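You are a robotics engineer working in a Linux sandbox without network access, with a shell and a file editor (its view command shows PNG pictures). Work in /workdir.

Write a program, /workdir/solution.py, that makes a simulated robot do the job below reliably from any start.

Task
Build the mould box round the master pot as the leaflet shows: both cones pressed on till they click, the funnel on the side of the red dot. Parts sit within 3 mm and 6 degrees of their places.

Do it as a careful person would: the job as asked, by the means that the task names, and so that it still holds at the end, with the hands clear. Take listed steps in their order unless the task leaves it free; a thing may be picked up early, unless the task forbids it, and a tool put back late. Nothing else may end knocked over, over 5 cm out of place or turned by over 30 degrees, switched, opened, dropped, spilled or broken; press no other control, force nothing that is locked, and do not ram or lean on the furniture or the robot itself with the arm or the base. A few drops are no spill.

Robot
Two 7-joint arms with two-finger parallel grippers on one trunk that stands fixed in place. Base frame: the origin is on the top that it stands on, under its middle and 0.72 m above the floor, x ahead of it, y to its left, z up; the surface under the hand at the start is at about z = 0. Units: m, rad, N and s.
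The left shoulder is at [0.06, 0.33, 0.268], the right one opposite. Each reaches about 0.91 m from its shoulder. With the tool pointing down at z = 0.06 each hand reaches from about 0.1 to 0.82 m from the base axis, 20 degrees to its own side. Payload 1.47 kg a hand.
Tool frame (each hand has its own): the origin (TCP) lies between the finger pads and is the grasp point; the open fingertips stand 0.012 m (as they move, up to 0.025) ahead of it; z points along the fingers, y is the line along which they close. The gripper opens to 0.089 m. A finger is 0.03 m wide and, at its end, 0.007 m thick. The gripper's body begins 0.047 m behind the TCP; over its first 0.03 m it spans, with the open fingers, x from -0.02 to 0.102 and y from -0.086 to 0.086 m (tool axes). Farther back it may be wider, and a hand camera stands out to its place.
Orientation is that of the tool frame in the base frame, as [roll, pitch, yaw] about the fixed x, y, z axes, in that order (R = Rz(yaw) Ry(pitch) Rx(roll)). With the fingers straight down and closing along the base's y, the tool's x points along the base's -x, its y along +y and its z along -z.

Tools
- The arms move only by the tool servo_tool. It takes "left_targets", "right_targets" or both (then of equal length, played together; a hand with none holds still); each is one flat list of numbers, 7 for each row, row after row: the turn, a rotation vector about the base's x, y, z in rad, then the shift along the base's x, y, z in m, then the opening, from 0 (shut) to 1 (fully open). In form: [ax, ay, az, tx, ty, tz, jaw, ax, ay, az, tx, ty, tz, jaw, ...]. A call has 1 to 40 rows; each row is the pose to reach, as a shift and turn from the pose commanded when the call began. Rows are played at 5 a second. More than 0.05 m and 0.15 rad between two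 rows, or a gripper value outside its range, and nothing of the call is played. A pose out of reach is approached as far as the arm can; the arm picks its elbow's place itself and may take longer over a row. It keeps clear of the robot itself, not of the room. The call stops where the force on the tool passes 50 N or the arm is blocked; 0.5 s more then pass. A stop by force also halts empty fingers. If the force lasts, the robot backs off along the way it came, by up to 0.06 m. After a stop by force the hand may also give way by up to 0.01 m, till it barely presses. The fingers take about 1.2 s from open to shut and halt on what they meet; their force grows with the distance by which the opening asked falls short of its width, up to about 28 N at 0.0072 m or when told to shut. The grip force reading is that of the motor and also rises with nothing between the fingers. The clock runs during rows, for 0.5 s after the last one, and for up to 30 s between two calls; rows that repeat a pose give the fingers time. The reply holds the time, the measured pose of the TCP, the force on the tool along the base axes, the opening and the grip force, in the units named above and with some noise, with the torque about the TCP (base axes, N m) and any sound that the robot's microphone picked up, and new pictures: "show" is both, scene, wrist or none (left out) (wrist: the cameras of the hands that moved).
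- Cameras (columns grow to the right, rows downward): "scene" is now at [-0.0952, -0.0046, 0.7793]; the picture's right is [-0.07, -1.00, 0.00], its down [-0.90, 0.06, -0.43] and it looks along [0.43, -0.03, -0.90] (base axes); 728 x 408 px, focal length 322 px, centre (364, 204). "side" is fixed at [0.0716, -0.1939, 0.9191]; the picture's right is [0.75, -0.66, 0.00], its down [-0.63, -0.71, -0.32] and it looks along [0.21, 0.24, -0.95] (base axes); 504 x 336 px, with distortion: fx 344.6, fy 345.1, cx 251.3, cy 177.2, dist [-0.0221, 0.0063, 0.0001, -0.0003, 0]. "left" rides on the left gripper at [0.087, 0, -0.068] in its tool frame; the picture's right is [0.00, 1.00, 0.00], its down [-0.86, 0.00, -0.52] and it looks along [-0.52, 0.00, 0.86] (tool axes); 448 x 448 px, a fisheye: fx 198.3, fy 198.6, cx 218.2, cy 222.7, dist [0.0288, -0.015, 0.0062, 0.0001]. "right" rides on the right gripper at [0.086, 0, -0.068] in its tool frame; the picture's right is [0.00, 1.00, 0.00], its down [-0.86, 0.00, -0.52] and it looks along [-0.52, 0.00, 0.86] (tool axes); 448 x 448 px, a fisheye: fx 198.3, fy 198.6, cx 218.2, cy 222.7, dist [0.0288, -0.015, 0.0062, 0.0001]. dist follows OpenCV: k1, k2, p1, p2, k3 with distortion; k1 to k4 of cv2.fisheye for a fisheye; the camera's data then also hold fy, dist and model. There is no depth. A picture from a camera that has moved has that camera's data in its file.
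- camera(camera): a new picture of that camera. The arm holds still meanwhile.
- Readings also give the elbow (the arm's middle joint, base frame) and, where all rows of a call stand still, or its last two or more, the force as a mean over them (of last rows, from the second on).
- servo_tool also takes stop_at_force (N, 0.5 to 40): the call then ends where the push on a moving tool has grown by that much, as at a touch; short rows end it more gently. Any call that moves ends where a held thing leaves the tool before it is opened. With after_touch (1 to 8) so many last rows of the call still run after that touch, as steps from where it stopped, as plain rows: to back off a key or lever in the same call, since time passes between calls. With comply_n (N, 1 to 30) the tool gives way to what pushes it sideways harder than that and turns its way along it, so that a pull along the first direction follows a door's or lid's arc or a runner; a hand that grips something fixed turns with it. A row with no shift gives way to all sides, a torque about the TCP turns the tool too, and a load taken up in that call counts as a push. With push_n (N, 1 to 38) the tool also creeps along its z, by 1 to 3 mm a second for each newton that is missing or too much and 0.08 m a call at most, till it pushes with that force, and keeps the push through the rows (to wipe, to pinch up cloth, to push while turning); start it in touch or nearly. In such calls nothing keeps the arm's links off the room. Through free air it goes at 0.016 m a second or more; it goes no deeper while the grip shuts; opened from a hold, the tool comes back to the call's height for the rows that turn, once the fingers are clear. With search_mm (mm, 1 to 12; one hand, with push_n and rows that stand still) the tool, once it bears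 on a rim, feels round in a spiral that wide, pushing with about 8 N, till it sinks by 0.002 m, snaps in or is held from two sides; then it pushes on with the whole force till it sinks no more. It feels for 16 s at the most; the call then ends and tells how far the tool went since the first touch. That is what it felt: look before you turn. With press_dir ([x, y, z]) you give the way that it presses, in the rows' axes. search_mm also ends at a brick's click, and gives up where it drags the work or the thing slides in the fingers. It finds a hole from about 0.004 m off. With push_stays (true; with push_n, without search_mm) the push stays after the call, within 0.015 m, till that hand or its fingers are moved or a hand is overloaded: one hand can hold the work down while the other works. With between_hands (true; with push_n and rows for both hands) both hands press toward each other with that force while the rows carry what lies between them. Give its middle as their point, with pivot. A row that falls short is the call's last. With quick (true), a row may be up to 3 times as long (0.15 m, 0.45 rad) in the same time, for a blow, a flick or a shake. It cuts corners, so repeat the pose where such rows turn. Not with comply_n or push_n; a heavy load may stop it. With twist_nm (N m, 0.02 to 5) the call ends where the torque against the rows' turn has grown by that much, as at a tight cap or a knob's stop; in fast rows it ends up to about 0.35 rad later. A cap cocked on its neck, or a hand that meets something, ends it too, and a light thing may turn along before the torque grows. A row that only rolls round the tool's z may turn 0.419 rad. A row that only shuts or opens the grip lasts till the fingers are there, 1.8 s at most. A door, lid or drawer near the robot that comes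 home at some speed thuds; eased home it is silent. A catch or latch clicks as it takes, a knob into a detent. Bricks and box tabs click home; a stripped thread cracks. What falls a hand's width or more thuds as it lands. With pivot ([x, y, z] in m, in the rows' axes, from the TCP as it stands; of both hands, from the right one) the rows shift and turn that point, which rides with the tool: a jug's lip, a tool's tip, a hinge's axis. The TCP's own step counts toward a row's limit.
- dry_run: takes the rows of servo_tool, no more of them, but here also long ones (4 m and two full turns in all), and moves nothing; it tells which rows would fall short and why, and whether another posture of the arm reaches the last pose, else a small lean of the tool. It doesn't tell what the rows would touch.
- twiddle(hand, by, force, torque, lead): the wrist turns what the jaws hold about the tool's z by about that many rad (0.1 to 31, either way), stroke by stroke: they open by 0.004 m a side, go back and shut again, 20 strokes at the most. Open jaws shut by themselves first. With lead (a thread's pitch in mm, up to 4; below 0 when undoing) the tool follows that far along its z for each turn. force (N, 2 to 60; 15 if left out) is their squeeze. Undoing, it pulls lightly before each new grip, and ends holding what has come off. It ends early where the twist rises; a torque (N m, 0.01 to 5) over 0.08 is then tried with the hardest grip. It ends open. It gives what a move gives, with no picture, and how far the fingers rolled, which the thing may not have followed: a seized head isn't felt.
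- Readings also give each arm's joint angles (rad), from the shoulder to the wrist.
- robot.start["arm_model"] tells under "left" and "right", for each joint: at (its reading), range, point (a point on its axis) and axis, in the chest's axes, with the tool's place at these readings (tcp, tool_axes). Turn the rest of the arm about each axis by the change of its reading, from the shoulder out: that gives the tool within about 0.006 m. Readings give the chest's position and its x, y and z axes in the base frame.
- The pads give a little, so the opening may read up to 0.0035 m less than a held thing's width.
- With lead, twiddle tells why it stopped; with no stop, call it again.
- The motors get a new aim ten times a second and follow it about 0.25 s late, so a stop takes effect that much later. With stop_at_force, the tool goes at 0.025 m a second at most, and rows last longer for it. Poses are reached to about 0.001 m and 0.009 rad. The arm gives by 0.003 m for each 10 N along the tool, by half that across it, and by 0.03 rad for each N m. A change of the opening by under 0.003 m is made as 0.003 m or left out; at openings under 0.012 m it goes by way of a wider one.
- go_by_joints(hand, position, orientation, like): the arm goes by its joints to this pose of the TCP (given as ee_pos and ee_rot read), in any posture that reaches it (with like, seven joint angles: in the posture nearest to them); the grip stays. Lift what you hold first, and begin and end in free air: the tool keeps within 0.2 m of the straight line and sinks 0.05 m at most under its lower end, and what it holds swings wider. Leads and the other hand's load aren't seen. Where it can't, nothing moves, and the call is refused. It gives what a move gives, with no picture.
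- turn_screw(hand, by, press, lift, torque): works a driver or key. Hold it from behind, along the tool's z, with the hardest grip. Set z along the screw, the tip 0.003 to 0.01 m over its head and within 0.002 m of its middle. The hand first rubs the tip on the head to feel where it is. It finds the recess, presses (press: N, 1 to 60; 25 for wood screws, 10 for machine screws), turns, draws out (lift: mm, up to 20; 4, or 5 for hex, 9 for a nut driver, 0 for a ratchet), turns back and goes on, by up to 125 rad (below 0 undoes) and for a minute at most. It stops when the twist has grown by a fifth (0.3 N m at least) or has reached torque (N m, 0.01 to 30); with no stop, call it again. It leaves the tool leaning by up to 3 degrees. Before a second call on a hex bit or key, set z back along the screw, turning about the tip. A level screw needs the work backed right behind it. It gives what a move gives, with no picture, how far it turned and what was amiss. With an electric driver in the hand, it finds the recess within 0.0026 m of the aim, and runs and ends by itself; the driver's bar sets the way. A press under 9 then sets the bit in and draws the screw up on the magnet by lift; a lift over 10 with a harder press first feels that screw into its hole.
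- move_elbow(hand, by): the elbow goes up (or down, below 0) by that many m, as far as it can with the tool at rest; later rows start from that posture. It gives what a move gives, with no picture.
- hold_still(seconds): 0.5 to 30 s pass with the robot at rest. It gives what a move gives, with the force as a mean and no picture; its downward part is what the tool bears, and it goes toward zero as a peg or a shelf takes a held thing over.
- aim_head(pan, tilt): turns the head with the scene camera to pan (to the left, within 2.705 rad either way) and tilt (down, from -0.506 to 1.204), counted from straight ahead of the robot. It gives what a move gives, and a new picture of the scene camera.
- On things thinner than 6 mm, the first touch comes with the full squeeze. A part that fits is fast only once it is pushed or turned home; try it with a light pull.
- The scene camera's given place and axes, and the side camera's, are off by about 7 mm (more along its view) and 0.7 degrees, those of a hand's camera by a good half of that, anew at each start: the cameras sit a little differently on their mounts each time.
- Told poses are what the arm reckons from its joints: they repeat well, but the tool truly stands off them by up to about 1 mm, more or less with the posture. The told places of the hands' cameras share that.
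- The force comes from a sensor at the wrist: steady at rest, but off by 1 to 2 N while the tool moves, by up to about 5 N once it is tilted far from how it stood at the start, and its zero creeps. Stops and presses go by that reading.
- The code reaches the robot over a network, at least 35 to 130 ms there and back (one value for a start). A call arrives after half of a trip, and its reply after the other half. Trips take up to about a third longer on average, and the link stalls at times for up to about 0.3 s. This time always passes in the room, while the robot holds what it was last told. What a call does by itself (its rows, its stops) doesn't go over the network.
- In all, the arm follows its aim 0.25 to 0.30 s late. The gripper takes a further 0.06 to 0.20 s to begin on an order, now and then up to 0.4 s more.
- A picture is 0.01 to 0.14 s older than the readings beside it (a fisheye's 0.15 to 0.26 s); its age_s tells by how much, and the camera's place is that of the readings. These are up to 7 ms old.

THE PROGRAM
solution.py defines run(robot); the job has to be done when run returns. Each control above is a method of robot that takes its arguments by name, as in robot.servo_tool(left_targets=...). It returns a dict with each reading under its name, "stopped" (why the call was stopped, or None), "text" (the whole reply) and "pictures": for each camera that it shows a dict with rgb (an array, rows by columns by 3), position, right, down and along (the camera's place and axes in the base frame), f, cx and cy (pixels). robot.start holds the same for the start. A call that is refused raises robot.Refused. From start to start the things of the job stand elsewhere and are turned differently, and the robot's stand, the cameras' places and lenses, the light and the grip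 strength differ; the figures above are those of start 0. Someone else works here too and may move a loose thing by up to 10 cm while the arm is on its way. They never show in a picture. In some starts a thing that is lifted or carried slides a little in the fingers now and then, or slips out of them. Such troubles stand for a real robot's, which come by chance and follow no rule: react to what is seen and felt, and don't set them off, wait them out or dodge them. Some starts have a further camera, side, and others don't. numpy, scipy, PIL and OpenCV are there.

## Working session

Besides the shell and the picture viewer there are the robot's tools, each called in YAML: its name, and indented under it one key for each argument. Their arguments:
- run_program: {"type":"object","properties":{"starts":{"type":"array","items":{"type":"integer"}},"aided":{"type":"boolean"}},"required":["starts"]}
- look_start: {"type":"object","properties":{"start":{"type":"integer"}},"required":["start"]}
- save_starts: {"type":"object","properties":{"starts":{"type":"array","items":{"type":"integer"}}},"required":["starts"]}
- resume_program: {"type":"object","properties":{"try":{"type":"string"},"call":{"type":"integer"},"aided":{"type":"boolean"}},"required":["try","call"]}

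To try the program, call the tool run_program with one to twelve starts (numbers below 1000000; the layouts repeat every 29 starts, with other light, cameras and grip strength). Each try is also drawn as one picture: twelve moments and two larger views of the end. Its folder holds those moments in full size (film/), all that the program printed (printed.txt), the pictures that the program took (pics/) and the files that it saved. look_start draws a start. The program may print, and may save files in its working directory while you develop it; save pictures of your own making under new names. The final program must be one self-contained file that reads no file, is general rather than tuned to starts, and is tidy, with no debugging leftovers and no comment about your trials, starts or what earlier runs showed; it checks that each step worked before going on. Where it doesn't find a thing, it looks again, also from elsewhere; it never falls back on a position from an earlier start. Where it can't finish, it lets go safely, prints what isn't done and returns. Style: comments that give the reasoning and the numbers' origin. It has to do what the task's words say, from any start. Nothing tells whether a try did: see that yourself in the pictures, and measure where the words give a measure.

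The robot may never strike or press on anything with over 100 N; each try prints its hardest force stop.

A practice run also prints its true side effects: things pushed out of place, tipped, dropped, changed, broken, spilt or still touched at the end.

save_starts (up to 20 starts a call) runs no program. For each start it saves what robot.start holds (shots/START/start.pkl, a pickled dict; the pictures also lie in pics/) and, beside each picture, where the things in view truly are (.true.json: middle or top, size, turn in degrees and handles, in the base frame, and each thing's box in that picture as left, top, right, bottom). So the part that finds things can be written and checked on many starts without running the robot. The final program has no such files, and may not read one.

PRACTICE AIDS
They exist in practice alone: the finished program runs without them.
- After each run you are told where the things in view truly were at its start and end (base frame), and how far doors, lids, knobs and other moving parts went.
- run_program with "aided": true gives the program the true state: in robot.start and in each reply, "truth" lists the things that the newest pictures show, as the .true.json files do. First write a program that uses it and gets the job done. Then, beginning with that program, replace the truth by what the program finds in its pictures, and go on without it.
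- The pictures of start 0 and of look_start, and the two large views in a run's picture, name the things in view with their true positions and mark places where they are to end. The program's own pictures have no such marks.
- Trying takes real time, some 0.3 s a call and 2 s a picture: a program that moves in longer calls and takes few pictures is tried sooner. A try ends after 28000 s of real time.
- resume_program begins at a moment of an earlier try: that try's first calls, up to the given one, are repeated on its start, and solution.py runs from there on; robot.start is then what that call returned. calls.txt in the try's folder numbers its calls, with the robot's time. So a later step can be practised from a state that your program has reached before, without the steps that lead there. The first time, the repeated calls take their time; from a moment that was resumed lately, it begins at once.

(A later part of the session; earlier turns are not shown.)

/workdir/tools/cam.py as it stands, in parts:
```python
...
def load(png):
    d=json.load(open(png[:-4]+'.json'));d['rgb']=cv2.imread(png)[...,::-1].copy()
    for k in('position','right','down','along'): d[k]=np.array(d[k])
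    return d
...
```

```bash
cd /workdir && cat src/c_arm.py src/c_bench.py
```

```text
# --------------------------------------------------------------------------- the arms

class Trouble(Exception):
    """Something did not go as planned; the message says what."""


class Link:
    """The robot and its latest readings."""

    def __init__(self, robot):
        self.robot, self.readings = robot, dict(robot.start)

    def call(self, control, **arguments):
        try:
            reply = getattr(self.robot, control)(**arguments)
        except self.robot.Refused as refusal:
            raise Trouble(f"{control} was refused ({refusal})") from refusal
        if control != "dry_run":
            self.readings.update(reply)
        trace_call(self, control, arguments, reply)  #DBG
        return reply

    def picture(self, camera):
        return self.call("camera", camera=camera)["pictures"][camera]


ROW_SHIFT, ROW_TURN, MOST_ROWS = 0.04, 0.125, 40     # a row may make 0.05 m and 0.15 rad at most
HAND_CAMERA = frame((0.0865, 0, -0.068), (0, -31.1 * DEG, 0)) @ spot(yaw=np.pi / 2)     # as described
WRIST_BEHIND = 0.247                                 # from the TCP to the wrist's pitch joint


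def line(start, end, shift=ROW_SHIFT, turn=ROW_TURN):
    """Poses from just after `start` to `end`, a row apart."""
    count = max(1, int(np.ceil((apart(start, end) / (shift, turn)).max())))
    return [between(start, end, (k + 1) / count) for k in range(count)]


class Arm:
    """One arm, moved by absolute poses, with its fingers and its camera."""

    def __init__(self, link, name):
        self.link, self.name = link, name
        self.side = 1 if name == "left" else -1
        self.shoulder = np.array([0.06, 0.33 * self.side, 0.268])
        # Parked, the hand is beside the work, above everything on the table, and out of the
        # scene camera's way.
        self.park = tool_pose((0.22, 0.65 * self.side, 0.34), 1.1 * self.side)
        self.mount = HAND_CAMERA
        self.plate = None       # the plate as this arm measures it: the arms differ by a millimetre or two
        self.jaw = 1.0
        self.load = None        # (shape, its pose in the tool frame) while a part is held

    def reading(self, key):
        return np.array(self.link.readings[f"{self.name}_{key}"], float)

    @property
    def pose(self):
        return frame(self.reading("ee_pos"), Rotation.from_euler("xyz", self.reading("ee_rot")).as_rotvec())

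    @property
    def opening(self):
        return float(self.reading("opening"))

    def rows(self, base, path):
        """The servo's flat list; turns beyond half a turn carry on without a jump."""
        rows, last = [], np.zeros(3)
        for pose in path:
            turn = turn_between(base, pose)
            last = min(turn, turn - 2 * np.pi * unit(turn), key=lambda choice: norm(choice - last))
            rows += [*last, *(pose[:3, 3] - base[:3, 3]), self.jaw]
        return {f"{self.name}_targets": [float(number) for number in rows]}

    def play(self, path, **options):
        """Follow poses that are a row apart; returns the last reply."""
        base = self.pose
        while True:
            count = sum(1 for _ in itertools.takewhile(lambda pose: apart(base, pose)[1] < 2.8, path[:MOST_ROWS]))
            reply = self.link.call("servo_tool", **self.rows(base, path[:count]), **options)
            if reply["stopped"] or count == len(path):
                return reply
            base, path = path[count - 1], path[count:]

    def follow(self, path):
        """Move through free air, where any stop is a mishap."""
        stopped = self.play(path)["stopped"]
        if stopped or apart(self.pose, path[-1])[0] > 0.01:
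            raise Trouble(f"the {self.name} arm did not get there ({stopped})")

    def move(self, target, shift=ROW_SHIFT):
        self.follow(line(self.pose, target, shift))

    def settle(self, target):
        """Friction leaves the arm up to a millimetre off, as its readings show: make that up."""
        for _ in range(3):
            if (apart(self.pose, target) < (0.3 * MM, 0.003)).all():
                break
            self.move(target)

    def feel(self, target, force, shift=3 * MM):
        """Move slowly till the target or a touch; tells whether it touched."""
        return bool(self.play(line(self.pose, target, shift), stop_at_force=force)["stopped"])

    def grip(self, opening):
        self.jaw = float(np.clip(opening / FULL_OPENING, 0, 1))
        self.play([self.pose] * 2)

    def look(self):
        """A picture from this hand; it waits a moment, as pictures are up to 0.26 s old."""
        self.play([self.pose])
        trace_look(self)  #DBG
        return View(self.link.picture(self.name), self.pose, self.mount, self.opening)

    def reaches(self, path):
        """Ask the robot whether it could follow a path from where it stands."""
        stride = len(path) // MOST_ROWS + 1
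        reply = self.link.call("dry_run", **self.rows(self.pose, path[::-stride][::-1]))
        return "every row is in reach" in reply["text"]

    def polar(self, tool):
        """A tool pose as radius and bearing from the shoulder, height, roll, and two leans.

        The roll is the heading less the bearing.  It is about what the last joint has to
        give, so a move that changes it evenly never winds that joint past its stop.
        """
        offset, fingers = tool[:3, 3] - self.shoulder, tool[:3, 2]
        lean = unit(np.cross(fingers, UP)) * np.arccos(np.clip(-fingers[2], -1, 1))
        heading = azimuth((frame(turn=-lean) @ tool)[:3, 0])
        return np.array([norm(offset[:2]), azimuth(offset), tool[2, 3], wrap(heading - azimuth(offset)),
                         *carry(spot(yaw=-heading), lean)[:2]])

    def swing(self, start, end):
        """Poses a row apart on an arc round the shoulder."""
        first, last = self.polar(start), self.polar(end)
        if apart(start, self.pose)[1] < 1e-6:       # near half a turn, only the joint tells which way round
            joint = self.side * self.reading("joint angles")[6]
            first[3] = joint + wrap(first[3] - joint)
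        poses = []
        for radius, bearing, height, roll, *lean in np.linspace(first, last, 60):
            position = self.shoulder * (1, 1, 0) + radius * level(bearing) + UP * height
            poses.append(spot(*position, bearing + roll) @ frame(turn=(*lean, 0)) @ FINGERS_DOWN)
        rows = np.cumsum([0] + [(apart(*pair) / (ROW_SHIFT, ROW_TURN)).max() for pair in zip(poses, poses[1:])])
        marks = np.interp(np.linspace(0, rows[-1], int(rows[-1]) + 2)[1:], rows, np.arange(60))
        return [between(poses[int(mark)], poses[min(int(mark) + 1, 59)], mark % 1) for mark in marks]

    def strain(self, tool):
        """How awkward a pose is, judged by its wrist: 0 is easy, from 3 on it is hardly reached."""
        wrist = carry(tool, -UP * WRIST_BEHIND) - self.shoulder
        roll = wrap(azimuth(tool[:3, 1]) + np.pi / 2 - azimuth(wrist))
        inward = -tool[:2, 2] @ unit(wrist[:2])
        excess = [(norm(wrist) - 0.62) / 0.03, (0.24 - norm(wrist[:2])) / 0.04, (abs(roll) - 2.2) / 0.25,
                  (inward - 0.3) / 0.15, (0.17 - norm((wrist + self.shoulder)[:2])) / 0.03]
        return np.maximum(excess, 0).sum()


# --------------------------------------------------------------------------- the map

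# How well a loose thing is known: as a patch of colour, by a fit, or by a fit from above.
# From the side, a lying cone can have the outline of a standing one.
GLIMPSED, FITTED, SURE = range(3)


class Loose:
    """A loose thing as last seen."""

    def __init__(self, shape, pose, grade=GLIMPSED):
        self.shape, self.pose, self.grade = shape, pose, grade

    @property
    def centre(self):
        return carry(self.pose, colour_centre(self.shape))


LOOSE_SHAPES = (POT, BRIDGE, FUNNEL, CONE, PIN, HOLDER)
# Pads and fingers are steered by close measurement and may pass nearer than the rest.
LEEWAY = np.array([5, 5, 3, 3] + [0] * 9) * MM
LEAST_ROOM = 5.5 * MM
LEAST_MERIT = 0.28      # right fits have 0.4 to 0.9, fits to something else about 0.2


class Bench:
    """What is known of the table: the fixed things, the parts built in, the loose things."""

    def __init__(self):
        self.plate = self.rack = self.leaflet = None
        self.built = []     # (shape, its pose in the plate's frame)
        self.loose = []

    def on_plate(self):
        """What stands on the plate, in its frame."""
        return [(BOSS, np.eye(4)), *((PEG, peg) for peg in PEGS), *self.built]

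    def things(self, without=None):
        """Everything as (shape, pose)."""
        things = [(COLUMN, spot(x, y)) for x, y in ((0, 0), (0.06, 0.33), (0.06, -0.33))]
        if self.plate is not None:
            things += [(PLATE, self.plate), *((shape, self.plate @ seat) for shape, seat in self.on_plate())]
        if self.rack is not None:
            things.append((RACK, self.rack))
        if self.leaflet is not None:
            things.append((LEAFLET, self.leaflet @ LEAFLET_SHEET))
        return things + [(thing.shape, thing.pose) for thing in self.loose if thing is not without]

    def gaps(self, pose, boxes, things):
        """How far each of some boxes is from the table and from the things."""
        gaps, back = np.minimum(lowest_points(pose, boxes), AMPLE), inverse(pose)
        for shape, place in things:
            if box_distances(boxes, carry(back @ place, shape.middle)).min() < shape.radius + AMPLE:
                gaps = np.minimum(gaps, clearances(inverse(place) @ pose, boxes, shape.skin))
        return gaps

    def crowding(self, tool, opening, things):
        """A cost that grows as the gripper nears things: 0 with room to spare, inf without room."""
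        room = self.gaps(tool, gripper_boxes(opening), things) + LEEWAY
        return np.inf if room.min() < LEAST_ROOM else np.maximum(1 - room / 0.014, 0).sum() * 2

    def floor_under(self, point):
        """The height of the level surface at a point: table, plate, boss or rack."""
        levels = [shape.high[2] for shape, pose in ((PLATE, self.plate), (BOSS, self.plate), (RACK, self.rack))
                  if pose is not None and (np.abs(carry(inverse(pose), point)[:2]) < shape.high[:2]).all()]
        return max(levels, default=0.0)

    def explains(self, view, shape, blob):
        """Whether a patch of colour belongs to something that is not a loose part."""
        x, y, _ = blob.mean(0)
        if abs(y - self.plate[1, 3]) > 0.47 or not -0.03 < x < 0.75:
            return True     # the floor, the neighbouring kit and the side table begin there
        if shape is FUNNEL and np.median(norm(view.on_level(view.pixels(blob), PLATE_TOP)
                                              - carry(self.plate, RED_DOT))) < 13 * MM:
            return True
        alike = {PIN: (RACK, LONG_WALL), HOLDER: (RACK, LONG_WALL, PIN), BRIDGE: (POT, LONG_WALL, SHORT_WALL)}
        known = [(other, self.plate @ seat) for other, seat in self.built if other is shape]
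        known += [(other, pose) for other, pose in self.things() if other in (LEAFLET, *alike.get(shape, ()))]
        return sum(covers(view, other, pose, blob) for other, pose in known) > 0.5

    def survey(self, view, shapes=LOOSE_SHAPES):
        """Bring the loose things up to date with a picture."""
        for shape in shapes:
            height = carry(resting(shape, RESTS[shape][0], 0), colour_centre(shape))[2]
            seen = [self.sighting(view, shape, blob)
                    for blob in view.blobs(shape.tint, height, *np.array(AREAS[shape]) * 1e-4)
                    if not self.explains(view, shape, blob)]
            for old in [thing for thing in self.loose if thing.shape is shape]:
                same = [new for new in seen if norm(new.centre - old.centre) < max(shape.radius * 0.6, 0.014)]
                if same and same[0].grade < old.grade and (
                        same[0].grade == GLIMPSED or norm(same[0].centre - old.centre) < 6 * MM):
                    seen.remove(same[0])
                elif same or self.misses(view, old):
                    self.loose.remove(old)
            self.loose += seen

    def sighting(self, view, shape, blob):
        """Fit a patch that is near and well inside the picture; just note any other."""
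        pixels = view.pixels(blob)
        floor = self.floor_under(view.on_level(pixels.mean(0), 0.025))
        pose = resting(shape, RESTS[shape][0], azimuth(np.linalg.eigh(np.cov(blob[:, :2].T))[1][:, 1]), floor)
        centre = carry(pose, colour_centre(shape))
        glimpse = Loose(shape, shifted(pose, view.on_level(pixels.mean(0), centre[2]) - centre))
        ring = glimpse.centre + 0.7 * shape.radius * np.array([level(k * np.pi / 4) for k in range(8)])
        if view.bend is None or norm(glimpse.centre - view.eye) > 0.15 + 4 * shape.radius or not view.shows(ring).all():
            return glimpse
        others = [thing for thing in self.things() if thing[0] is not shape or thing[1][2, 3] > 0.03]
        fit = identify(view, shape, blob, floor, others)
        if fit.merit < LEAST_MERIT:
            return glimpse
        steep = unit(view.eye - glimpse.centre)[2] > np.cos(22 * DEG)
        if steep: trace_fit("sure", fit)  #DBG
        return Loose(shape, fit.pose, SURE if steep else FITTED)

    def misses(self, view, thing):
        """Whether a picture gives a clear sight of a thing's place, and the thing is not there."""
        centre = thing.centre[None]
        if not view.shows(centre)[0] or view.bend is None or norm(centre[0] - view.eye) > 0.3:
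            return False
        hidden = any(shape.blocks(carry(inverse(pose), view.eye), carry(inverse(pose), centre))[0]
                     for shape, pose in self.things(without=thing))
        return not hidden and view.sample(view.mask(thing.shape.tint), centre[None])[0, 0] < 0.5
```

```bash
cd /workdir && cat src/d_hands.py
```

```text
# --------------------------------------------------------------------------- taking and carrying

# How parts are taken, by whether they lie: the height in the part of the point between the
# pads, the width there, that point's place on the pads (along x, back from the tip), the
# offsets along the part (all in mm), and the tilts of the tool (degrees), the best first.
GRIPS = {(CONE, False): (10, 15, (0, 4), [0], [0, 15]),
         (CONE, True): (10, 15, (-10, 6), [0], [-5, 0, 5]),
         (POT, False): (24, 51, (0, 9), [0], [0, 20, -15, 40]),
         (FUNNEL, False): (36, 40, (0, 9), [0], [0, 20, -15, 40]),
         (FUNNEL, True): (36, 40, (0, 9), [0], [-10, 0, -20, 10]),
         (PIN, True): (50, 20, (-7, 8), [0], [-13, -7, 0, 7]),
         (BRIDGE, False): (16, 34, (0, 8), [0, 15, -15, 30, -30], [0, 20, -15, 40]),
         (LONG_WALL, False): (70, 6, (0, 12), [0, 15, -15, 28, -28], [0, 20, -15, 40]),
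         (SHORT_WALL, False): (64, 6, (0, 10), [0, 12, -12], [0, 20, -15, 40])}
HEADINGS = np.arange(0, 360, 15) * DEG
SPARE = 16 * MM         # the open fingers leave this much more than a part's width
HOVER = 0.06            # from here a hand looks at the part before it goes down to it


def lies(pose):
    return abs(pose[2, 2]) < 0.7


Grasp = namedtuple("Grasp", "cost tool width opening")


def grasps(shape, pose, floor, anyhow):
    """Ways to take a part as it rests; `anyhow` adds those that only serve to move it aside."""
    height, width, (along_pad, from_tip), offsets, tilts = GRIPS[shape, lies(pose)]
    pads, rolls = [along_pad], [0]
    if not shape.spun:
        headings = azimuth(pose[:3, 0]) + np.array([0, np.pi])
    elif not lies(pose):
        headings = HEADINGS
    elif anyhow:
        headings = azimuth(pose[:3, 2]) + np.array([0, 180, 20, -20, 160, 200]) * DEG
    else:       # with the part's top toward the camera, tilting the tool stands it up
        headings = [azimuth(pose[:3, 2])]
    if anyhow:
        pads, tilts, rolls = [0, 10, -10], [0, 25], [0, 8, -8]
    for heading, offset, pad, tilt, roll in itertools.product(headings, offsets, pads, tilts, rolls):
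        point = carry(pose, np.array([offset, 0, height]) * MM)
        tool = tool_pose(point, heading, tilt * DEG)
        tool = tool @ frame(turn=(roll * DEG, 0, 0)) @ frame((-pad * MM, 0, from_tip * MM - tip_ahead(width * MM)))
        cost = 0.5 * tilts.index(tilt) + abs(offset) / 25 + abs(pad - pads[0]) / 20 + abs(roll) / 8
        if shape.spun and lies(pose):
            cost += 6 * abs(np.sin(heading - azimuth(pose[:3, 2])))
        for spare, extra in ((SPARE, 0), (SPARE / 2, 1.5)):
            tips = min(lowest_points(tool, gripper_boxes(gap)[:2]).min() for gap in (width * MM, width * MM + spare))
            lift = max(0, floor + 1.5 * MM - tips)
            if lift < (from_tip - 3) * MM:      # any higher, and the pads would miss a round part's middle
                yield Grasp(cost + extra, raised(tool, lift), width * MM, width * MM + spare)


def all_round(pose):
    """A round part's pose at each heading."""
    return [turned(pose, UP * heading, pose[:3, 3]) for heading in HEADINGS]


class Blocked(Trouble):
    def __init__(self, thing):
        super().__init__("no way to take it was found")
        self.thing = thing


class Hands:
    """Both arms, and how they get about among the things of the bench."""

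    def __init__(self, robot):
        self.link = Link(robot)
        self.arms = [Arm(self.link, name) for name in ("left", "right")]
        self.bench = Bench()

    def is_clear(self, tool, opening, load, things, margin):
        bodies = [(tool, gripper_boxes(opening))] + ([(tool @ load[1], load[0].box)] if load else [])
        return all(self.bench.gaps(*body, things).min() >= margin for body in bodies)

    def routes(self, arm, end, opening, things):
        """Clear ways to a pose, the lowest first: straight up, round the shoulder, straight down."""
        start = arm.pose
        lowest = max(start[2, 3], end[2, 3])
        for detour in (False, True):
            for height in np.arange(lowest, max(lowest, 0.36) + 0.01, 0.025):
                corners = [raised(pose, height - pose[2, 3]) for pose in (start, end)]
                if detour:      # out in front, well away from the trunk
                    corners.insert(1, tool_pose((0.33, 0.1 * arm.side, height), -0.7 * arm.side))
                arc = [pose for pair in zip(corners, corners[1:]) for pose in arm.swing(*pair)]
                if all(self.is_clear(pose, opening, arm.load, things, 0.012) for pose in arc):
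                    # The corners are repeated, as the arm lags and would cut them.
                    yield [*line(start, corners[0]), corners[0], *arc, corners[-1], *line(corners[-1], end)]
                    break

    def way_to(self, arm, tool, hover, opening, things):
        """A clear path to a pose `hover` above `tool` from which the arm also reaches `tool`."""
        for other in self.arms:
            if other is not arm:
                self.park(other)
        end = raised(tool, hover)
        for path in self.routes(arm, end, opening, things):
            if arm.reaches(path + line(end, tool)):
                return path
        return None

    def park(self, arm):
        if apart(arm.pose, arm.park)[0] > 0.02:
            paths = list(self.routes(arm, arm.park, arm.opening, self.bench.things()))
            if not paths:
                raise Trouble(f"the {arm.name} arm has no clear way out")
            arm.follow(next((path for path in paths if arm.reaches(path)), paths[0]))

    def effort(self, arm, tool):
        """The cost of a pose to an arm: its strain, and a little for the way there."""
        here, there = arm.polar(arm.pose), arm.polar(tool)
        return arm.strain(tool) + 0.2 * abs(here[3] - there[3]) + 1.5 * apart(arm.pose, tool)[0]

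    def go_to_best(self, arms, tools, hover, opening, things, costs=0):
        """Go to above the best of some tool poses; returns the arm and that pose's index."""
        costs = np.add(costs, [self.bench.crowding(tool, opening, things) for tool in tools])
        options = [(self.effort(arm, tool) + costs[k], k, arm) for arm in arms for k, tool in enumerate(tools)]
        for cost, k, arm in sorted(options, key=lambda option: option[0])[:16]:
            path = cost < np.inf and self.way_to(arm, tools[k], hover, opening, things)
            if path:
                arm.follow(path)
                return arm, k
        raise Trouble("no clear pose is in reach")

    def go_over(self, point, height, arms=None):
        """Bring a hand's camera over a point; returns the arm."""
        tools = [tool_pose(point + UP * (height + more) - level(heading) * back, heading)
                 for heading in HEADINGS[::2] for more, back in ((0, 0.065), (0.04, 0.065))]
        return self.go_to_best(arms or self.arms, tools, 0, FULL_OPENING, self.bench.things(), [0, 2] * 12)[0]

    def look(self, arm, shapes=LOOSE_SHAPES):
        view = arm.look()
        self.bench.plate = arm.plate
        self.bench.survey(view, shapes)
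        trace_view(self, view)  #DBG
        return view

    def room_for(self, grasp, thing):
        """The crowding of a grasp, with the fingers open and shut."""
        bench = self.bench
        cost = bench.crowding(grasp.tool, grasp.opening, bench.things())
        if cost < np.inf and bench.crowding(grasp.tool, grasp.width, bench.things(without=thing)) == np.inf:
            return np.inf
        return cost

    def plan(self, thing, goals, anyhow):
        """The best way to take a thing so that it can be put into one of the goal poses.

        Returns the arm, the grasp and the path to above it, or None.
        """
        bench, others = self.bench, self.bench.things(without=thing)
        known = {}

        def once(what, tool, work):
            key = what, np.round(tool, 3).tobytes()
            if key not in known:
                known[key] = work()
            return known[key]

        picks = [(grasp.cost + room + self.effort(arm, grasp.tool), arm, grasp)
                 for grasp in grasps(thing.shape, thing.pose, bench.floor_under(thing.centre), anyhow)
                 for room in [self.room_for(grasp, thing)] if room < np.inf for arm in self.arms]
        options = []
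        for cost, arm, grasp in sorted(picks, key=lambda pick: pick[0])[:60]:
            for goal in goals:
                place = goal @ inverse(thing.pose) @ grasp.tool
                room = once("room", place, lambda: bench.crowding(place, grasp.width + SPARE, others))
                if room < np.inf:
                    total = cost + room + arm.strain(place) + 0.1 * apart(grasp.tool, place)[1]
                    options.append((total, arm, grasp, place))
        asked = len(known)
        for total, arm, grasp, place in sorted(options, key=lambda option: option[0]):
            if len(known) > asked + 30:     # each question to the robot takes time
                break
            path = once(arm, grasp.tool, lambda: self.way_to(arm, grasp.tool, HOVER, grasp.opening, bench.things()))
            if path and once(arm, place, lambda: self.way_to(arm, place, HOVER, grasp.width, others)):
                trace(f"plan {arm.name} cost {total:.1f} pick {show(grasp.tool)} open {grasp.opening * 1000:.0f} place {show(place)} asked {len(known) - asked}")  #DBG
                return arm, grasp, path
        trace(f"no plan: {len(picks)} picks, {len(options)} options")  #DBG
        return None

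    def find_again(self, arm, thing):
        """Look from where the hand is; returns the thing as it is now."""
        view = self.look(arm)
        found = min((other for other in self.bench.loose if other.shape is thing.shape),
                    key=lambda other: norm(other.centre - thing.centre), default=None)
        if not found:
            raise Trouble("it is no longer where it was")
        others = self.bench.things(without=found)
        if found.shape in WALLS and not lies(found.pose):       # in the rack, where it may lean a little
            fit = fit_free([view], found.shape, found.pose, (0.004, 0.003, 0.0003), (0.03, 0.003, 0.02), [7, 4, 3, 2],
                           others, found.pose[:3, :3], creases=True)
        elif found.grade == SURE:       # its fit may date from an earlier picture
            fit = fit_free([view], found.shape, found.pose, (0.003, 0.003, 0), (0, 0, 0.01), [6, 4, 4], others)
        else:
            return found
        trace_fit("found", fit)  #DBG
        if fit.merit > LEAST_MERIT and fit.count > 15:
            found.pose, found.grade = fit.pose, SURE
        else:
            found.grade = GLIMPSED
        return found

    def examine(self, thing):
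        """Make sure of a thing that was only glimpsed, by a close look."""
        for height in (0.06, 0.09):
            if thing.grade < SURE:
                thing = self.find_again(self.go_over(thing.centre, height), thing)
        return thing

    def take(self, thing, goals, anyhow=False):
        """Pick a thing up in a way that suits one of `goals(thing)`; returns the arm."""
        for _ in range(4):
            thing = self.examine(thing)
            plan = self.plan(thing, goals(thing), anyhow)
            if not plan:
                raise Blocked(thing)
            arm, grasp, path = plan
            arm.jaw = min(1, grasp.opening / FULL_OPENING)
            arm.follow(path)
            before = thing.pose
            thing = self.find_again(arm, thing)
            ways = grasps(thing.shape, thing.pose, self.bench.floor_under(thing.centre), anyhow)
            way = min((way for way in ways if way.opening == grasp.opening),
                      key=lambda way: apart(way.tool, grasp.tool) @ (20, 1), default=None)
            if (way and thing.grade == SURE and (apart(way.tool, grasp.tool) < (0.01, 0.2)).all()
                    and thing.pose[:3, 2] @ before[:3, 2] > 0.9 and self.room_for(way, thing) < np.inf):
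                self.pick_up(arm, thing, way)
                return arm
        raise Trouble("it keeps turning up elsewhere")

    def pick_up(self, arm, thing, grasp):
        above = raised(grasp.tool, 3 * MM)
        arm.move(raised(grasp.tool, HOVER))
        if arm.feel(above, 4, 5 * MM):
            raise Trouble("the fingers touched something on the way down")
        arm.settle(above)
        arm.feel(grasp.tool, 3)
        arm.grip(0)
        trace(f"gripped {arm.opening * 1000:.1f} of {grasp.width * 1000:.0f}; off {np.round((arm.pose - grasp.tool)[:3, 3] * 1000, 1)} F {arm.reading('force')}")  #DBG
        if not grasp.width - 4.5 * MM < arm.opening < grasp.width + 2.5 * MM:
            arm.grip(grasp.opening)
            raise Trouble("the fingers did not close on it")
        held = inverse(arm.pose) @ thing.pose
        held[1, 3] -= carry(held, thing.shape.middle)[1]      # the fingers centre what they take
        arm.load = thing.shape, held
        self.bench.loose.remove(thing)
        arm.move(raised(arm.pose, 0.03), 0.015)

    def free_spots(self, thing):
        """Poses on the table for a thing as it rests, where there is the most room round it."""
        bench = self.bench
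        points = np.vstack([carry(pose, shape.skin[::3]) for shape, pose in bench.things(without=thing)])
        room = cKDTree(points[:, :2])
        spots = grid_on(bench.plate[:3, 3], level(0), level(np.pi / 2), ((-0.2, 0.1), (-0.36, 0.1)), 0.02)
        spots = spots.reshape(-1, 3)
        spots = spots[(spots[:, 0] > 0.12) & (norm(spots - thing.centre) > 0.02)]
        merit = np.minimum(room.query(spots[:, :2])[0], thing.shape.radius + 0.06) - 0.05 * norm(spots - thing.centre)
        target = spots[merit.argmax()]
        pose = shifted(thing.pose, target - thing.centre * (1, 1, 0) - UP * bench.floor_under(thing.centre))
        return [turned(pose, UP * heading, target) for heading in HEADINGS]

    def move_aside(self, thing, goals):
        """Put a thing that can't be taken properly where, and turned so, that it can."""
        def spots(thing):
            poses = self.free_spots(thing)
            self.bench.loose.remove(thing)
            costs = [min((grasp.cost + self.room_for(grasp, None) + min(arm.strain(grasp.tool) for arm in self.arms)
                          for grasp in grasps(thing.shape, pose, 0, False)), default=np.inf) for pose in poses]
            self.bench.loose.append(thing)
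            chosen[:] = [pose for pose, cost in zip(poses, costs) if cost < min(costs) + 1]
            return chosen

        chosen = []
        arm = self.take(thing, spots, anyhow=True)
        return self.put_down(arm, self.bring(arm, chosen, 0.02))

    def put_down(self, arm, goal):
        """Lower the load till it stands, and let go; returns it as a loose thing."""
        shape, held = arm.load
        touched = arm.feel(raised(goal @ inverse(held), -2 * MM), 2, 2 * MM)
        trace("put down", touched, np.round((arm.pose @ held - goal)[:3, 3] * 1000, 1))  #DBG
        self.let_go(arm)
        thing = Loose(shape, goal)
        self.bench.loose.append(thing)
        return self.find_again(arm, thing)

    def fetch(self, thing, goals):
        """Take a thing, moving it aside first where it has to be; returns the arm."""
        try:
            return self.take(thing, goals)
        except Blocked as blocked:
            return self.take(self.move_aside(blocked.thing, goals), goals)

    def bring(self, arm, goals, hover):
        """Carry the load to above the best of its goal poses, which is returned."""
        tools = [goal @ inverse(arm.load[1]) for goal in goals]
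        return goals[self.go_to_best([arm], tools, hover, arm.opening + SPARE, self.bench.things())[1]]

    def let_go(self, arm):
        arm.grip(arm.opening + SPARE)
        arm.load = None
        arm.move(raised(arm.pose, 0.025), 0.01)
        arm.move(raised(arm.pose, HOVER - 0.025))
```

```bash
cd /workdir && cat src/e_job.py src/z_debug.py exp/full.py; cat tools/lg.sh tools/last.sh tools/ld.py tools/truth.py
```

```text
# --------------------------------------------------------------------------- the job

GROOVE_FLOOR = 4 * MM
BRIDGE_SEAT = 72 * MM       # groove floor + the short walls' notches (76) - the bridge's feet (8)

# A step of the leaflet: the part, its poses in the plate's frame (any one will do), and the
# height above them at which it would first touch if it missed its seat.
Step = namedtuple("Step", "name shape seats entry")


def either_way(pose):
    return [pose, pose @ spot(yaw=np.pi)]


STEPS = [*(Step("a cone", CONE, all_round(peg), 8 * MM) for peg in PEGS),
         Step("the pot", POT, all_round(spot(z=PLATE_TOP)), 11 * MM),
         *(Step("a long wall", LONG_WALL, either_way(spot(0, y * MM, GROOVE_FLOOR)), 12 * MM) for y in (44, -44)),
         *(Step("a short wall", SHORT_WALL, either_way(spot(x * MM, 0, GROOVE_FLOOR, np.pi / 2)), 84 * MM)
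           for x in (53, -53)),
         Step("the bridge", BRIDGE, [spot(z=BRIDGE_SEAT)], 16 * MM),
         Step("the weight pin", PIN, all_round(spot(z=PLATE_TOP + POT.high[2])), 32 * MM),
         Step("the funnel", FUNNEL, all_round(spot(36 * MM, 0, BRIDGE_SEAT + 12 * MM)), 12 * MM)]

# Where a part that has caught on an edge is tried next: two rings round the aim.
PECKS = [np.zeros(3), *(level(k * 120 * DEG + turn) * 1.2 * MM for turn in (0, 60 * DEG) for k in range(3)),
         *(level(k * 135 * DEG) * 2.6 * MM for k in range(8))]


class Builder(Hands):
    """The steps of the leaflet."""

    def prepare(self):
        bench = self.bench
        for arm in self.arms:
            arm.follow(line(arm.pose, raised(arm.pose, 0.36 - arm.pose[2, 3])))
            self.park(arm)
        view = View(self.link.picture("scene"))
        bench.plate = find_plate(view)
        bench.rack, bench.leaflet = find_rack(view, bench.plate), find_leaflet(view, bench.plate)
        trace("scene", show(bench.plate), show(bench.rack), show(bench.leaflet))  #DBG
        rough = bench.plate
        bench.loose = [Loose(shape, bench.rack @ slot) for shape, slot in RACK_SLOTS]
        views = [view for arm in self.arms for view in self.calibrate(arm)]
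        # The scene camera is off by up to 2 cm; the plate, now measured, tells by how much.
        shift = frame(bench.plate[:3, 3] - rough[:3, 3])
        view.pose, bench.rack, bench.leaflet = shift @ view.pose, shift @ bench.rack, shift @ bench.leaflet
        self.measure_rack(views)
        for seen in (view, *views):
            bench.survey(seen)
        trace_view(self, view)  #DBG

    def calibrate(self, arm):
        """Find the camera's true mount, and the plate, from three sides of the plate."""
        bench, views = self.bench, []
        centre = bench.plate[:3, 3]
        bearing = azimuth(centre - arm.shoulder)
        for roll, height in ((1.6, 0.12), (0, 0.17), (-1.6, 0.12)):
            tools = [tool_pose(centre + UP * height - level(bearing + roll + turn) * 0.02, bearing + roll + turn)
                     for turn in (0, 0.3, -0.3)]
            self.go_to_best([arm], tools, 0, FULL_OPENING, bench.things())
            views.append(arm.look())
        guess = find_plate(views[1])
        fit = Fit(views, lambda x: [(PLATE, guess @ spot(x[0], x[1], 0, x[2]))],
                  [0.02, 0.02, 0.1, 0.005, 0.005, 0.008, 0.008, 0.008, 0.008], [14, 10, 6, 4, 3, 2, 2],
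                  [(BOSS, guess)], lambda x: arm.mount @ frame(x[3:6], x[6:]))
        trace(f"calibrated {arm.name}", show(fit.pose), np.round(fit.x * 1000, 1), f"{fit.merit:.2f}")  #DBG
        trace_fit(f"cal", fit)  #DBG
        arm.mount = fit.lens(fit.x)
        arm.plate = bench.plate = fit.pose
        return views

    def measure_rack(self, views):
        bench = self.bench
        fit = Fit(views, lambda x: [(shape, bench.rack @ spot(x[0], x[1], 0, x[2]) @ slot) for shape, slot in RACK_SLOTS],
                  [0.01, 0.01, 0.05], [10, 7, 4, 3, 2], [(RACK, bench.rack)])
        bench.rack = bench.rack @ spot(fit.x[0], fit.x[1], 0, fit.x[2])
        bench.loose = [Loose(shape, bench.rack @ slot, SURE) for shape, slot in RACK_SLOTS]
        trace("rack", show(bench.rack), f"{fit.merit:.2f}")  #DBG
        trace_fit("rack", fit)  #DBG

    def locate(self, shape):
        things = [thing for thing in self.bench.loose if thing.shape is shape]
        return min(things, key=lambda thing: (thing.grade == GLIMPSED, norm(thing.centre - self.bench.plate[:3, 3])))

    def sight(self, arm, goal):
        """One picture of the load and the box: the tool pose that puts the load at a goal."""
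        bench = self.bench
        shape, held = arm.load
        view = arm.look()
        tool = arm.pose
        load = fit_free([view], shape, tool @ held, (0.003, 0.001, 0.0002 if shape.spun else 0.002),
                        (0.004, 0.03, 0.004), [8, 6, 4, 3], axes=tool[:3, :3], creases=not shape.spun)
        box = [(PLATE, np.eye(4)), *(part for part in bench.built if not part[0].spun)]
        others = [(other, bench.plate @ seat) for other, seat in bench.on_plate() if other.spun]
        plate = Fit([view], lambda x: [(part, bench.plate @ frame(x[:3], x[3:]) @ seat) for part, seat in box],
                    [0.001] * 3 + [0.003] * 3, [4, 3, 2], [*others, (shape, load.pose)])
        trace_fit("held", load)  #DBG
        trace_fit("plate", plate)  #DBG
        arm.load = shape, inverse(tool) @ load.pose
        return plate.pose @ inverse(bench.plate) @ goal @ inverse(arm.load[1])

    def stand_cone(self, thing):
        def goals(_):
            top = self.bench.plate @ spot(z=BOSS_TOP)
            return [top @ resting(CONE, (0, lean), heading) for heading in HEADINGS for lean in (16, 20, 24)]

        arm = self.fetch(thing, goals)
        goal = self.bring(arm, goals(None), 0.02)
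        self.sight(arm, goal)
        return self.put_down(arm, goal)

    def lower(self, arm, tool, entry):
        """Let the load down into its seat, trying round about where it catches."""
        for peck in PECKS:
            aim = shifted(tool, peck)
            arm.settle(raised(aim, entry + 2 * MM))
            for force in (3, 8):
                arm.feel(raised(aim, -6 * MM), force)
                height = arm.pose[2, 3] - tool[2, 3]
                trace(f"DEPTH {NAMES[arm.load[0]]} {force} N {np.round((arm.pose - tool)[:3, 3] * 1000, 1)} F {arm.reading('force')}")  #DBG
                if height < 4 * MM:
                    return
            arm.move(raised(arm.pose, entry + 2 * MM - height), 0.01)
        raise Trouble("it would not go in")

    def click(self, arm):
        """Press a cone home.  It clicks at 9 to 15 N; the pads let it slide at about 20."""
        for force in (15, 20, 28):
            reply = arm.play(line(arm.pose, raised(arm.pose, -force * 0.5 * MM), 2 * MM), stop_at_force=force)
            trace("press", force, reply.get("heard"), arm.reading("force"))  #DBG
            if "snap" in str(reply.get("heard")):
                return
        raise Trouble("it did not click")

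    def fit_in(self, step):
        bench = self.bench

        def goals(_=None):
            return [bench.plate @ seat for seat in step.seats]

        thing = self.examine(self.locate(step.shape))
        if step.shape is CONE and lies(thing.pose):
            thing = self.stand_cone(thing)
        arm = self.fetch(thing, goals)
        bench.plate = arm.plate
        goal = self.bring(arm, goals(), step.entry + 12 * MM)
        arm.move(raised(self.sight(arm, goal), step.entry + 4 * MM))
        self.lower(arm, self.sight(arm, goal), step.entry)
        if step.shape is CONE:
            self.click(arm)
        self.let_go(arm)
        seat = inverse(bench.plate) @ goal
        fit = fit_free([arm.look()], step.shape, goal, 0.002, 0.02, [6, 4, 3, 2], bench.things(), creases=not step.shape.spun)
        trace_fit("seated", fit)  #DBG
        bench.built.append((step.shape, seat))

    def recover(self):
        for arm in self.arms:
            if arm.load and arm.opening > 3 * MM:
                arm.look()
                raise Trouble("still holds")
            if arm.load:
                self.bench.loose.append(Loose(arm.load[0], resting(arm.load[0], RESTS[arm.load[0]][0], 0) + frame(arm.pose[:3, 3] * (1, 1, 0)) - np.eye(4)))
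                arm.load = None
                arm.look()
            if arm.pose[2, 3] < 0.2:
                arm.move(raised(arm.pose, 0.05))
                self.look(arm)

    def build(self):
        for step in STEPS[len(self.bench.built):]:
            trace("=====", step.name)  #DBG
            for attempt in range(3):
                try:
                    self.fit_in(step)
                    break
                except Trouble as trouble:
                    trace("TROUBLE", trouble)  #DBG
                    self.recover()
            else:
                raise Trouble("gave up")
            checkpoint(self, f"built{len(self.bench.built)}")  #DBG
        for arm in self.arms:
            self.park(arm)


# =========================================================================== development only
import os, pickle, time
NAMES = {v: k for k, v in list(globals().items()) if isinstance(v, Shape)}
DEV = dict(calls=0, truth={}, tiles=[], t0=time.time(), link=None, sheet=0)
TRUE_NAMES = {"register cone": CONE, "master pot": POT, "weight pin": PIN, "small funnel": FUNNEL,
              "pouring bridge": BRIDGE, "long wall": LONG_WALL, "short wall": SHORT_WALL}
np.set_printoptions(suppress=True, linewidth=200)


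def trace(*words):
    link = DEV["link"]
    print(f"[{DEV['calls']} {link.readings['time_s'] if link else 0:.0f}s]", *words, flush=True)


def show(pose):
    if pose is None:
        return "None"
    if pose[2, 2] < 0.3 and abs(pose[2, 1]) < 0.3:
        return f"{np.round(pose[:3, 3] * 1000).astype(int)} h{wrap(azimuth(pose[:3, 1]) + np.pi / 2) / DEG:.0f} t{np.arctan2(pose[2, 0], -pose[2, 2]) / DEG:.0f}"
    return f"{np.round(pose[:3, 3] * 1000, 1)} yaw{azimuth(pose[:3, 0]) / DEG:.1f} lean{lean_of(pose) / DEG:.1f}"


def trace_call(link, control, arguments, reply):
    DEV["link"] = link
    DEV["calls"] += 1
    if control == "dry_run" and "every row" not in reply["text"]:
        trace("   dry:", reply["text"][:150])
    if "truth" in reply and reply.get("pictures"):
        DEV["truth"] = reply["truth"]
    extra = {k: v for k, v in reply.items() if not k.startswith(("left_", "right_")) and k not in
             ("stopped", "text", "time_s", "pictures", "chest position", "chest axes", "head pan, tilt", "truth", "taken")}
    extra = {k: v for k, v in extra.items() if "allow a turn" not in k and "stopped in row" not in k}
    if control == "servo_tool" and (extra or (reply["stopped"] and "as much as was asked" not in reply["stopped"])):
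        trace("   reply:", reply["stopped"], extra)


def true_of(shape, point):
    truth = DEV["truth"]
    things = truth.get("things", []) if isinstance(truth, dict) else truth
    things = [t for t in things if TRUE_NAMES.get(t["name"]) is shape]
    return min(things, key=lambda t: norm(t["centre"] - point), default=None)


def trace_view(hands, view):
    words = []
    for thing in hands.bench.loose:
        if thing.shape in (LONG_WALL, SHORT_WALL) and not lies(thing.pose):
            continue
        middle = carry(thing.pose, thing.shape.middle)
        true = true_of(thing.shape, middle)
        error = f" e{np.round((middle - true['centre']) * 1000).astype(int)}" if true and thing.grade else ""
        yaw = azimuth(thing.pose[:3, 2 if lies(thing.pose) else 0]) / DEG
        words.append(f"{NAMES[thing.shape]}{np.round(middle[:2] * 1000).astype(int)} l{lean_of(thing.pose) / DEG:.0f} y{yaw:.0f} g{thing.grade}{error}")
    trace("map", " | ".join(w for w in words if w not in DEV.get("words", ())), "; all:", "".join(sorted(w[0] for w in words)))
    DEV["words"] = words


def trace_fit(name, fit):
    trace(f"   fit {name}: x {np.round(fit.x * 1000, 1)} swell {fit.swell:.1f} merit {fit.merit:.2f} n {fit.count}")
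    things = fit.layout(fit.x)
    for view in {id(m[0]): m[0] for m in fit.matches}.values():
        image = np.clip(view.rgb, 0, 255).astype(np.uint8)[..., ::-1]
        matches = [m for m in fit.matches if m[0] is view]
        model = np.vstack([view.pixels(carry(things[m[1]][1], m[2])) for m in matches])
        low = np.maximum(model.min(0) - 22, 0).astype(int)
        high = np.minimum(model.max(0) + 22, view.size).astype(int)
        if (high <= low).any():
            continue
        scale = 330 / max(high - low)
        image = cv2.resize(image[low[1]:high[1], low[0]:high[0]], None, fx=scale, fy=scale, interpolation=cv2.INTER_CUBIC)
        found = np.vstack([m[3][m[5]] for m in matches])
        for points, colour in ((found, (0, 255, 0)), (model, (255, 0, 255))):
            for point in np.round((points - low + 0.5) * scale - 0.5).astype(int):
                cv2.circle(image, tuple(int(v) for v in point), 1 if scale > 3 else 0, colour, -1)
        tile = np.zeros((332, 332, 3), np.uint8)
        tile[:image.shape[0], :image.shape[1]] = image
        cv2.putText(tile, f"{DEV['calls']} {name} {fit.merit:.2f}", (3, 15), 0, 0.5, (0, 255, 255), 1)
        cv2.imwrite(f"fit_{DEV['calls']:04d}_{len(DEV['tiles']):03d}_{name}.jpg", tile, [1, 92])
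        DEV["tiles"].append(name)


class _Saver(pickle.Pickler):
    def persistent_id(self, thing):
        return NAMES[thing] if isinstance(thing, Shape) else None


class _Loader(pickle.Unpickler):
    def persistent_load(self, name):
        return globals()[name]


def checkpoint(builder, name):
    bench = builder.bench
    state = dict(bench={k: v for k, v in vars(bench).items() if k != "loose"}, loose=[vars(t) for t in bench.loose],
                 arms=[{k: v for k, v in vars(arm).items() if k != "link"} for arm in builder.arms], calls=DEV["calls"])
    with open(f"state_{name}.pkl", "wb") as file:
        _Saver(file).dump(state)
    trace(f"CHECKPOINT {name} real {time.time() - DEV['t0']:.0f}s")


def restore(builder, path):
    state = _Loader(open(path, "rb")).load()
    vars(builder.bench).update(state["bench"])
    builder.bench.loose = [Loose(**t) for t in state["loose"]]
    for arm, values in zip(builder.arms, state["arms"]):
        vars(arm).update(values)
    DEV["calls"], DEV["link"] = state["calls"], builder.link


def guarded(function):
    import traceback
    def run(robot):
        try:
            function(robot)
        except Exception:
            print(''.join(traceback.format_exc().splitlines(True)[-7:]))
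    return run


def trace_look(arm):
    with open("looks.pkl", "ab") as file:
        _Saver(file).dump(dict(calls=DEV["calls"] + 1, name=arm.name, tool=arm.pose, mount=arm.mount, opening=arm.opening, load=arm.load, plate=arm.plate))
@guarded
def run(robot):
    b = Builder(robot)
    b.prepare()
    checkpoint(b, "prepared")
    b.build()
#!/bin/bash
# lg.sh RUN_startN from to : log lines between two call numbers
f=/workdir/runs/$1/log.txt; [ -f $f ] || f=/workdir/runs/$1/printed.txt
awk -v a=${2:-0} -v b=${3:-99999} '{n=substr($1,2)+0; if(n>=a&&n<=b)print}' $f | grep -v -E "${4:-fit (sure|found)|CHECKPOINT}" | sed -E 's/  +/ /g; s/\[ /[/g; s/stopped in row [0-9]+ \([a-z]+ hand\): //; s/; the commanded pose[^{]*//; s/the force on the tool changed by as much as was asked/touch/' | cut -c1-${W:-170}
#!/bin/bash
# print the log of the newest run(s)
cd /workdir; d=$(ls -d runs/* | tail -1); echo $d; cut -c1-${1:-260} $d/printed.txt | tail -n ${2:-200}
import sys,json,glob,time,pickle
sys.path[:0]=['/workdir','/workdir/tools']
import solution as S
from solution import *
from solution import _Loader
from mont import mont
def picture(png):
    d=json.load(open(png[:-4]+'.json'));d['rgb']=cv2.imread(png)[...,::-1].copy()
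    return d
CAM=np.eye(4);CAM[:3,:3]=Rotation.from_matrix(np.array([[0,1,0],[-.856,0,-.517],[-.517,0,.856]]).T).as_matrix();CAM[:3,3]=CAMERA_IN_TOOL
def state(path):
    st=_Loader(open(path,'rb')).load()
    b=Bench();vars(b).update(st['bench']);b.loose=[Loose(**t) for t in st['loose']]
    return b,dict(zip(('left','right'),st['arms']))
def view(png,arms=None,opening=0.04):
    name=png[:-4].split('_')[-1]
    if name not in('left','right'): return View(picture(png))
    v=View(picture(png),arms[name]['mount'] if arms else np.eye(4),None,opening)
    v.tool=v.told@inverse(CAM)
    return v
def tile(v,things,matches=(),size=400,pad=25):
    im=np.clip(v.rgb,0,255).astype(np.uint8)[...,::-1]
    P=np.vstack([v.pixels(carry(p,e[1])) for s,p in things for e in s.edges(carry(inverse(p),v.eye))])
    lo=np.maximum(P.min(0)-pad,0).astype(int);hi=np.minimum(P.max(0)+pad,v.size).astype(int)
    sc=size/max(hi-lo)
    im=cv2.resize(im[lo[1]:hi[1],lo[0]:hi[0]],None,fx=sc,fy=sc,interpolation=cv2.INTER_CUBIC)
    F=[m[3][m[5]] for m in matches if m[0] is v]
    for pts,c in ((np.vstack(F) if F else [],(0,255,0)),(P,(255,0,255))):
        for q in pts: cv2.circle(im,tuple(int(a) for a in np.round((q-lo+.5)*sc-.5)),1,c,-1)
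    return im
import json,glob
def truth(s):
    T={}
    for f in glob.glob(f'/workdir/shots/{s}/pics/*.true.json'):
        for t in json.load(open(f))['things']:
            T[(t['name'],tuple(t['centre']))]=t
    return [T[k] for k in sorted(T)]
```

```bash
cd /workdir && ls runs; ls runs/016_start7 | head -30; python - <<'E'
import json,glob
f=glob.glob('shots/5/pics/*scene*.true.json')[0]
d=json.load(open(f))
for t in d['things']: print({k:v for k,v in t.items() if k in('name','centre','size','turn','yaw','turn_deg')})
print(d['things'][0])
E
```

```text
002_start1
004_start0
005_start0
006_start0
007_start0
008_start0
009_start0
010_start0
011_start0
012_start0
013_start0
014_start0
015_start0
016_start1
016_start2
016_start3
016_start4
016_start5
016_start6
016_start7
016_start8
calls.txt
film
film.png
fit_0020_000_cal.jpg
fit_0020_001_cal.jpg
fit_0020_002_cal.jpg
fit_0036_003_cal.jpg
fit_0036_004_cal.jpg
fit_0036_005_cal.jpg
fit_0036_006_rack.jpg
fit_0036_007_rack.jpg
fit_0036_008_rack.jpg
fit_0036_009_rack.jpg
fit_0036_010_rack.jpg
fit_0036_011_rack.jpg
fit_0036_012_sure.jpg
fit_0036_013_sure.jpg
fit_0041_014_sure.jpg
fit_0041_015_found.jpg
fit_0058_016_found.jpg
fit_0070_017_held.jpg
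fit_0070_018_plate.jpg
fit_0076_019_sure.jpg
fit_0076_020_found.jpg
fit_0081_021_found.jpg
fit_0093_022_held.jpg
fit_0093_023_plate.jpg
fit_0096_024_held.jpg
fit_0096_025_plate.jpg
fit_0107_026_seated.jpg
{'name': 'master pot', 'centre': [0.285, -0.229, 0.024], 'size': [0.052, 0.052, 0.048], 'yaw': 58.0}
{'name': 'long wall', 'centre': [0.257, 0.165, 0.046], 'size': [0.14, 0.006, 0.084], 'yaw': -90.0}
{'name': 'short wall', 'centre': [0.367, 0.165, 0.046], 'size': [0.122, 0.006, 0.084], 'yaw': -90.0}
{'name': 'long wall', 'centre': [0.312, 0.165, 0.046], 'size': [0.14, 0.006, 0.084], 'yaw': -90.0}
{'name': 'short wall', 'centre': [0.422, 0.165, 0.046], 'size': [0.122, 0.006, 0.084], 'yaw': -90.0}
{'name': 'pouring bridge', 'centre': [0.433, -0.207, 0.012], 'size': [0.128, 0.034, 0.024], 'yaw': -92.0}
{'name': 'weight pin', 'centre': [0.396, -0.344, 0.01], 'size': [0.02, 0.02, 0.06], 'yaw': -2.0}
{'name': 'small funnel', 'centre': [0.141, -0.266, 0.021], 'size': [0.04, 0.04, 0.042], 'yaw': 56.0}
{'name': 'register cone', 'centre': [0.323, 0.063, 0.007], 'size': [0.016, 0.016, 0.02], 'yaw': -20.0}
{'name': 'register cone', 'centre': [0.572, -0.225, 0.007], 'size': [0.016, 0.016, 0.02], 'yaw': 42.0}
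{'name': 'mould box leaflet', 'centre': [0.622, 0.045, 0.128], 'size': [0.42, 0.188, 0.257], 'yaw': -88.0}
{'name': 'votive mould', 'centre': [0.417, -0.59, 0.025], 'size': [0.054, 0.054, 0.05], 'yaw': 90.0}
{'name': 'sliding pin', 'centre': [0.327, -0.565, 0.016], 'size': [0.013, 0.013, 0.032], 'yaw': -83.0}
{'name': 'sliding pin', 'centre': [0.327, -0.62, 0.016], 'size': [0.013, 0.013, 0.032], 'yaw': -87.0}
{'name': 'sliding pin', 'centre': [0.267, -0.565, 0.016], 'size': [0.013, 0.013, 0.032], 'yaw': -91.0}
{'name': 'votive stand leaflet', 'centre': [0.621, -0.75, 0.128], 'size': [0.42, 0.188, 0.257], 'yaw': -90.0}
{'name': 'master pot', 'centre': [0.285, -0.229, 0.024], 'size': [0.052, 0.052, 0.048], 'yaw': 58.0, 'tilt': 0, 'foot_top_z': [0.0, 0.048], 'box': [387, 198, 407, 220]}
```

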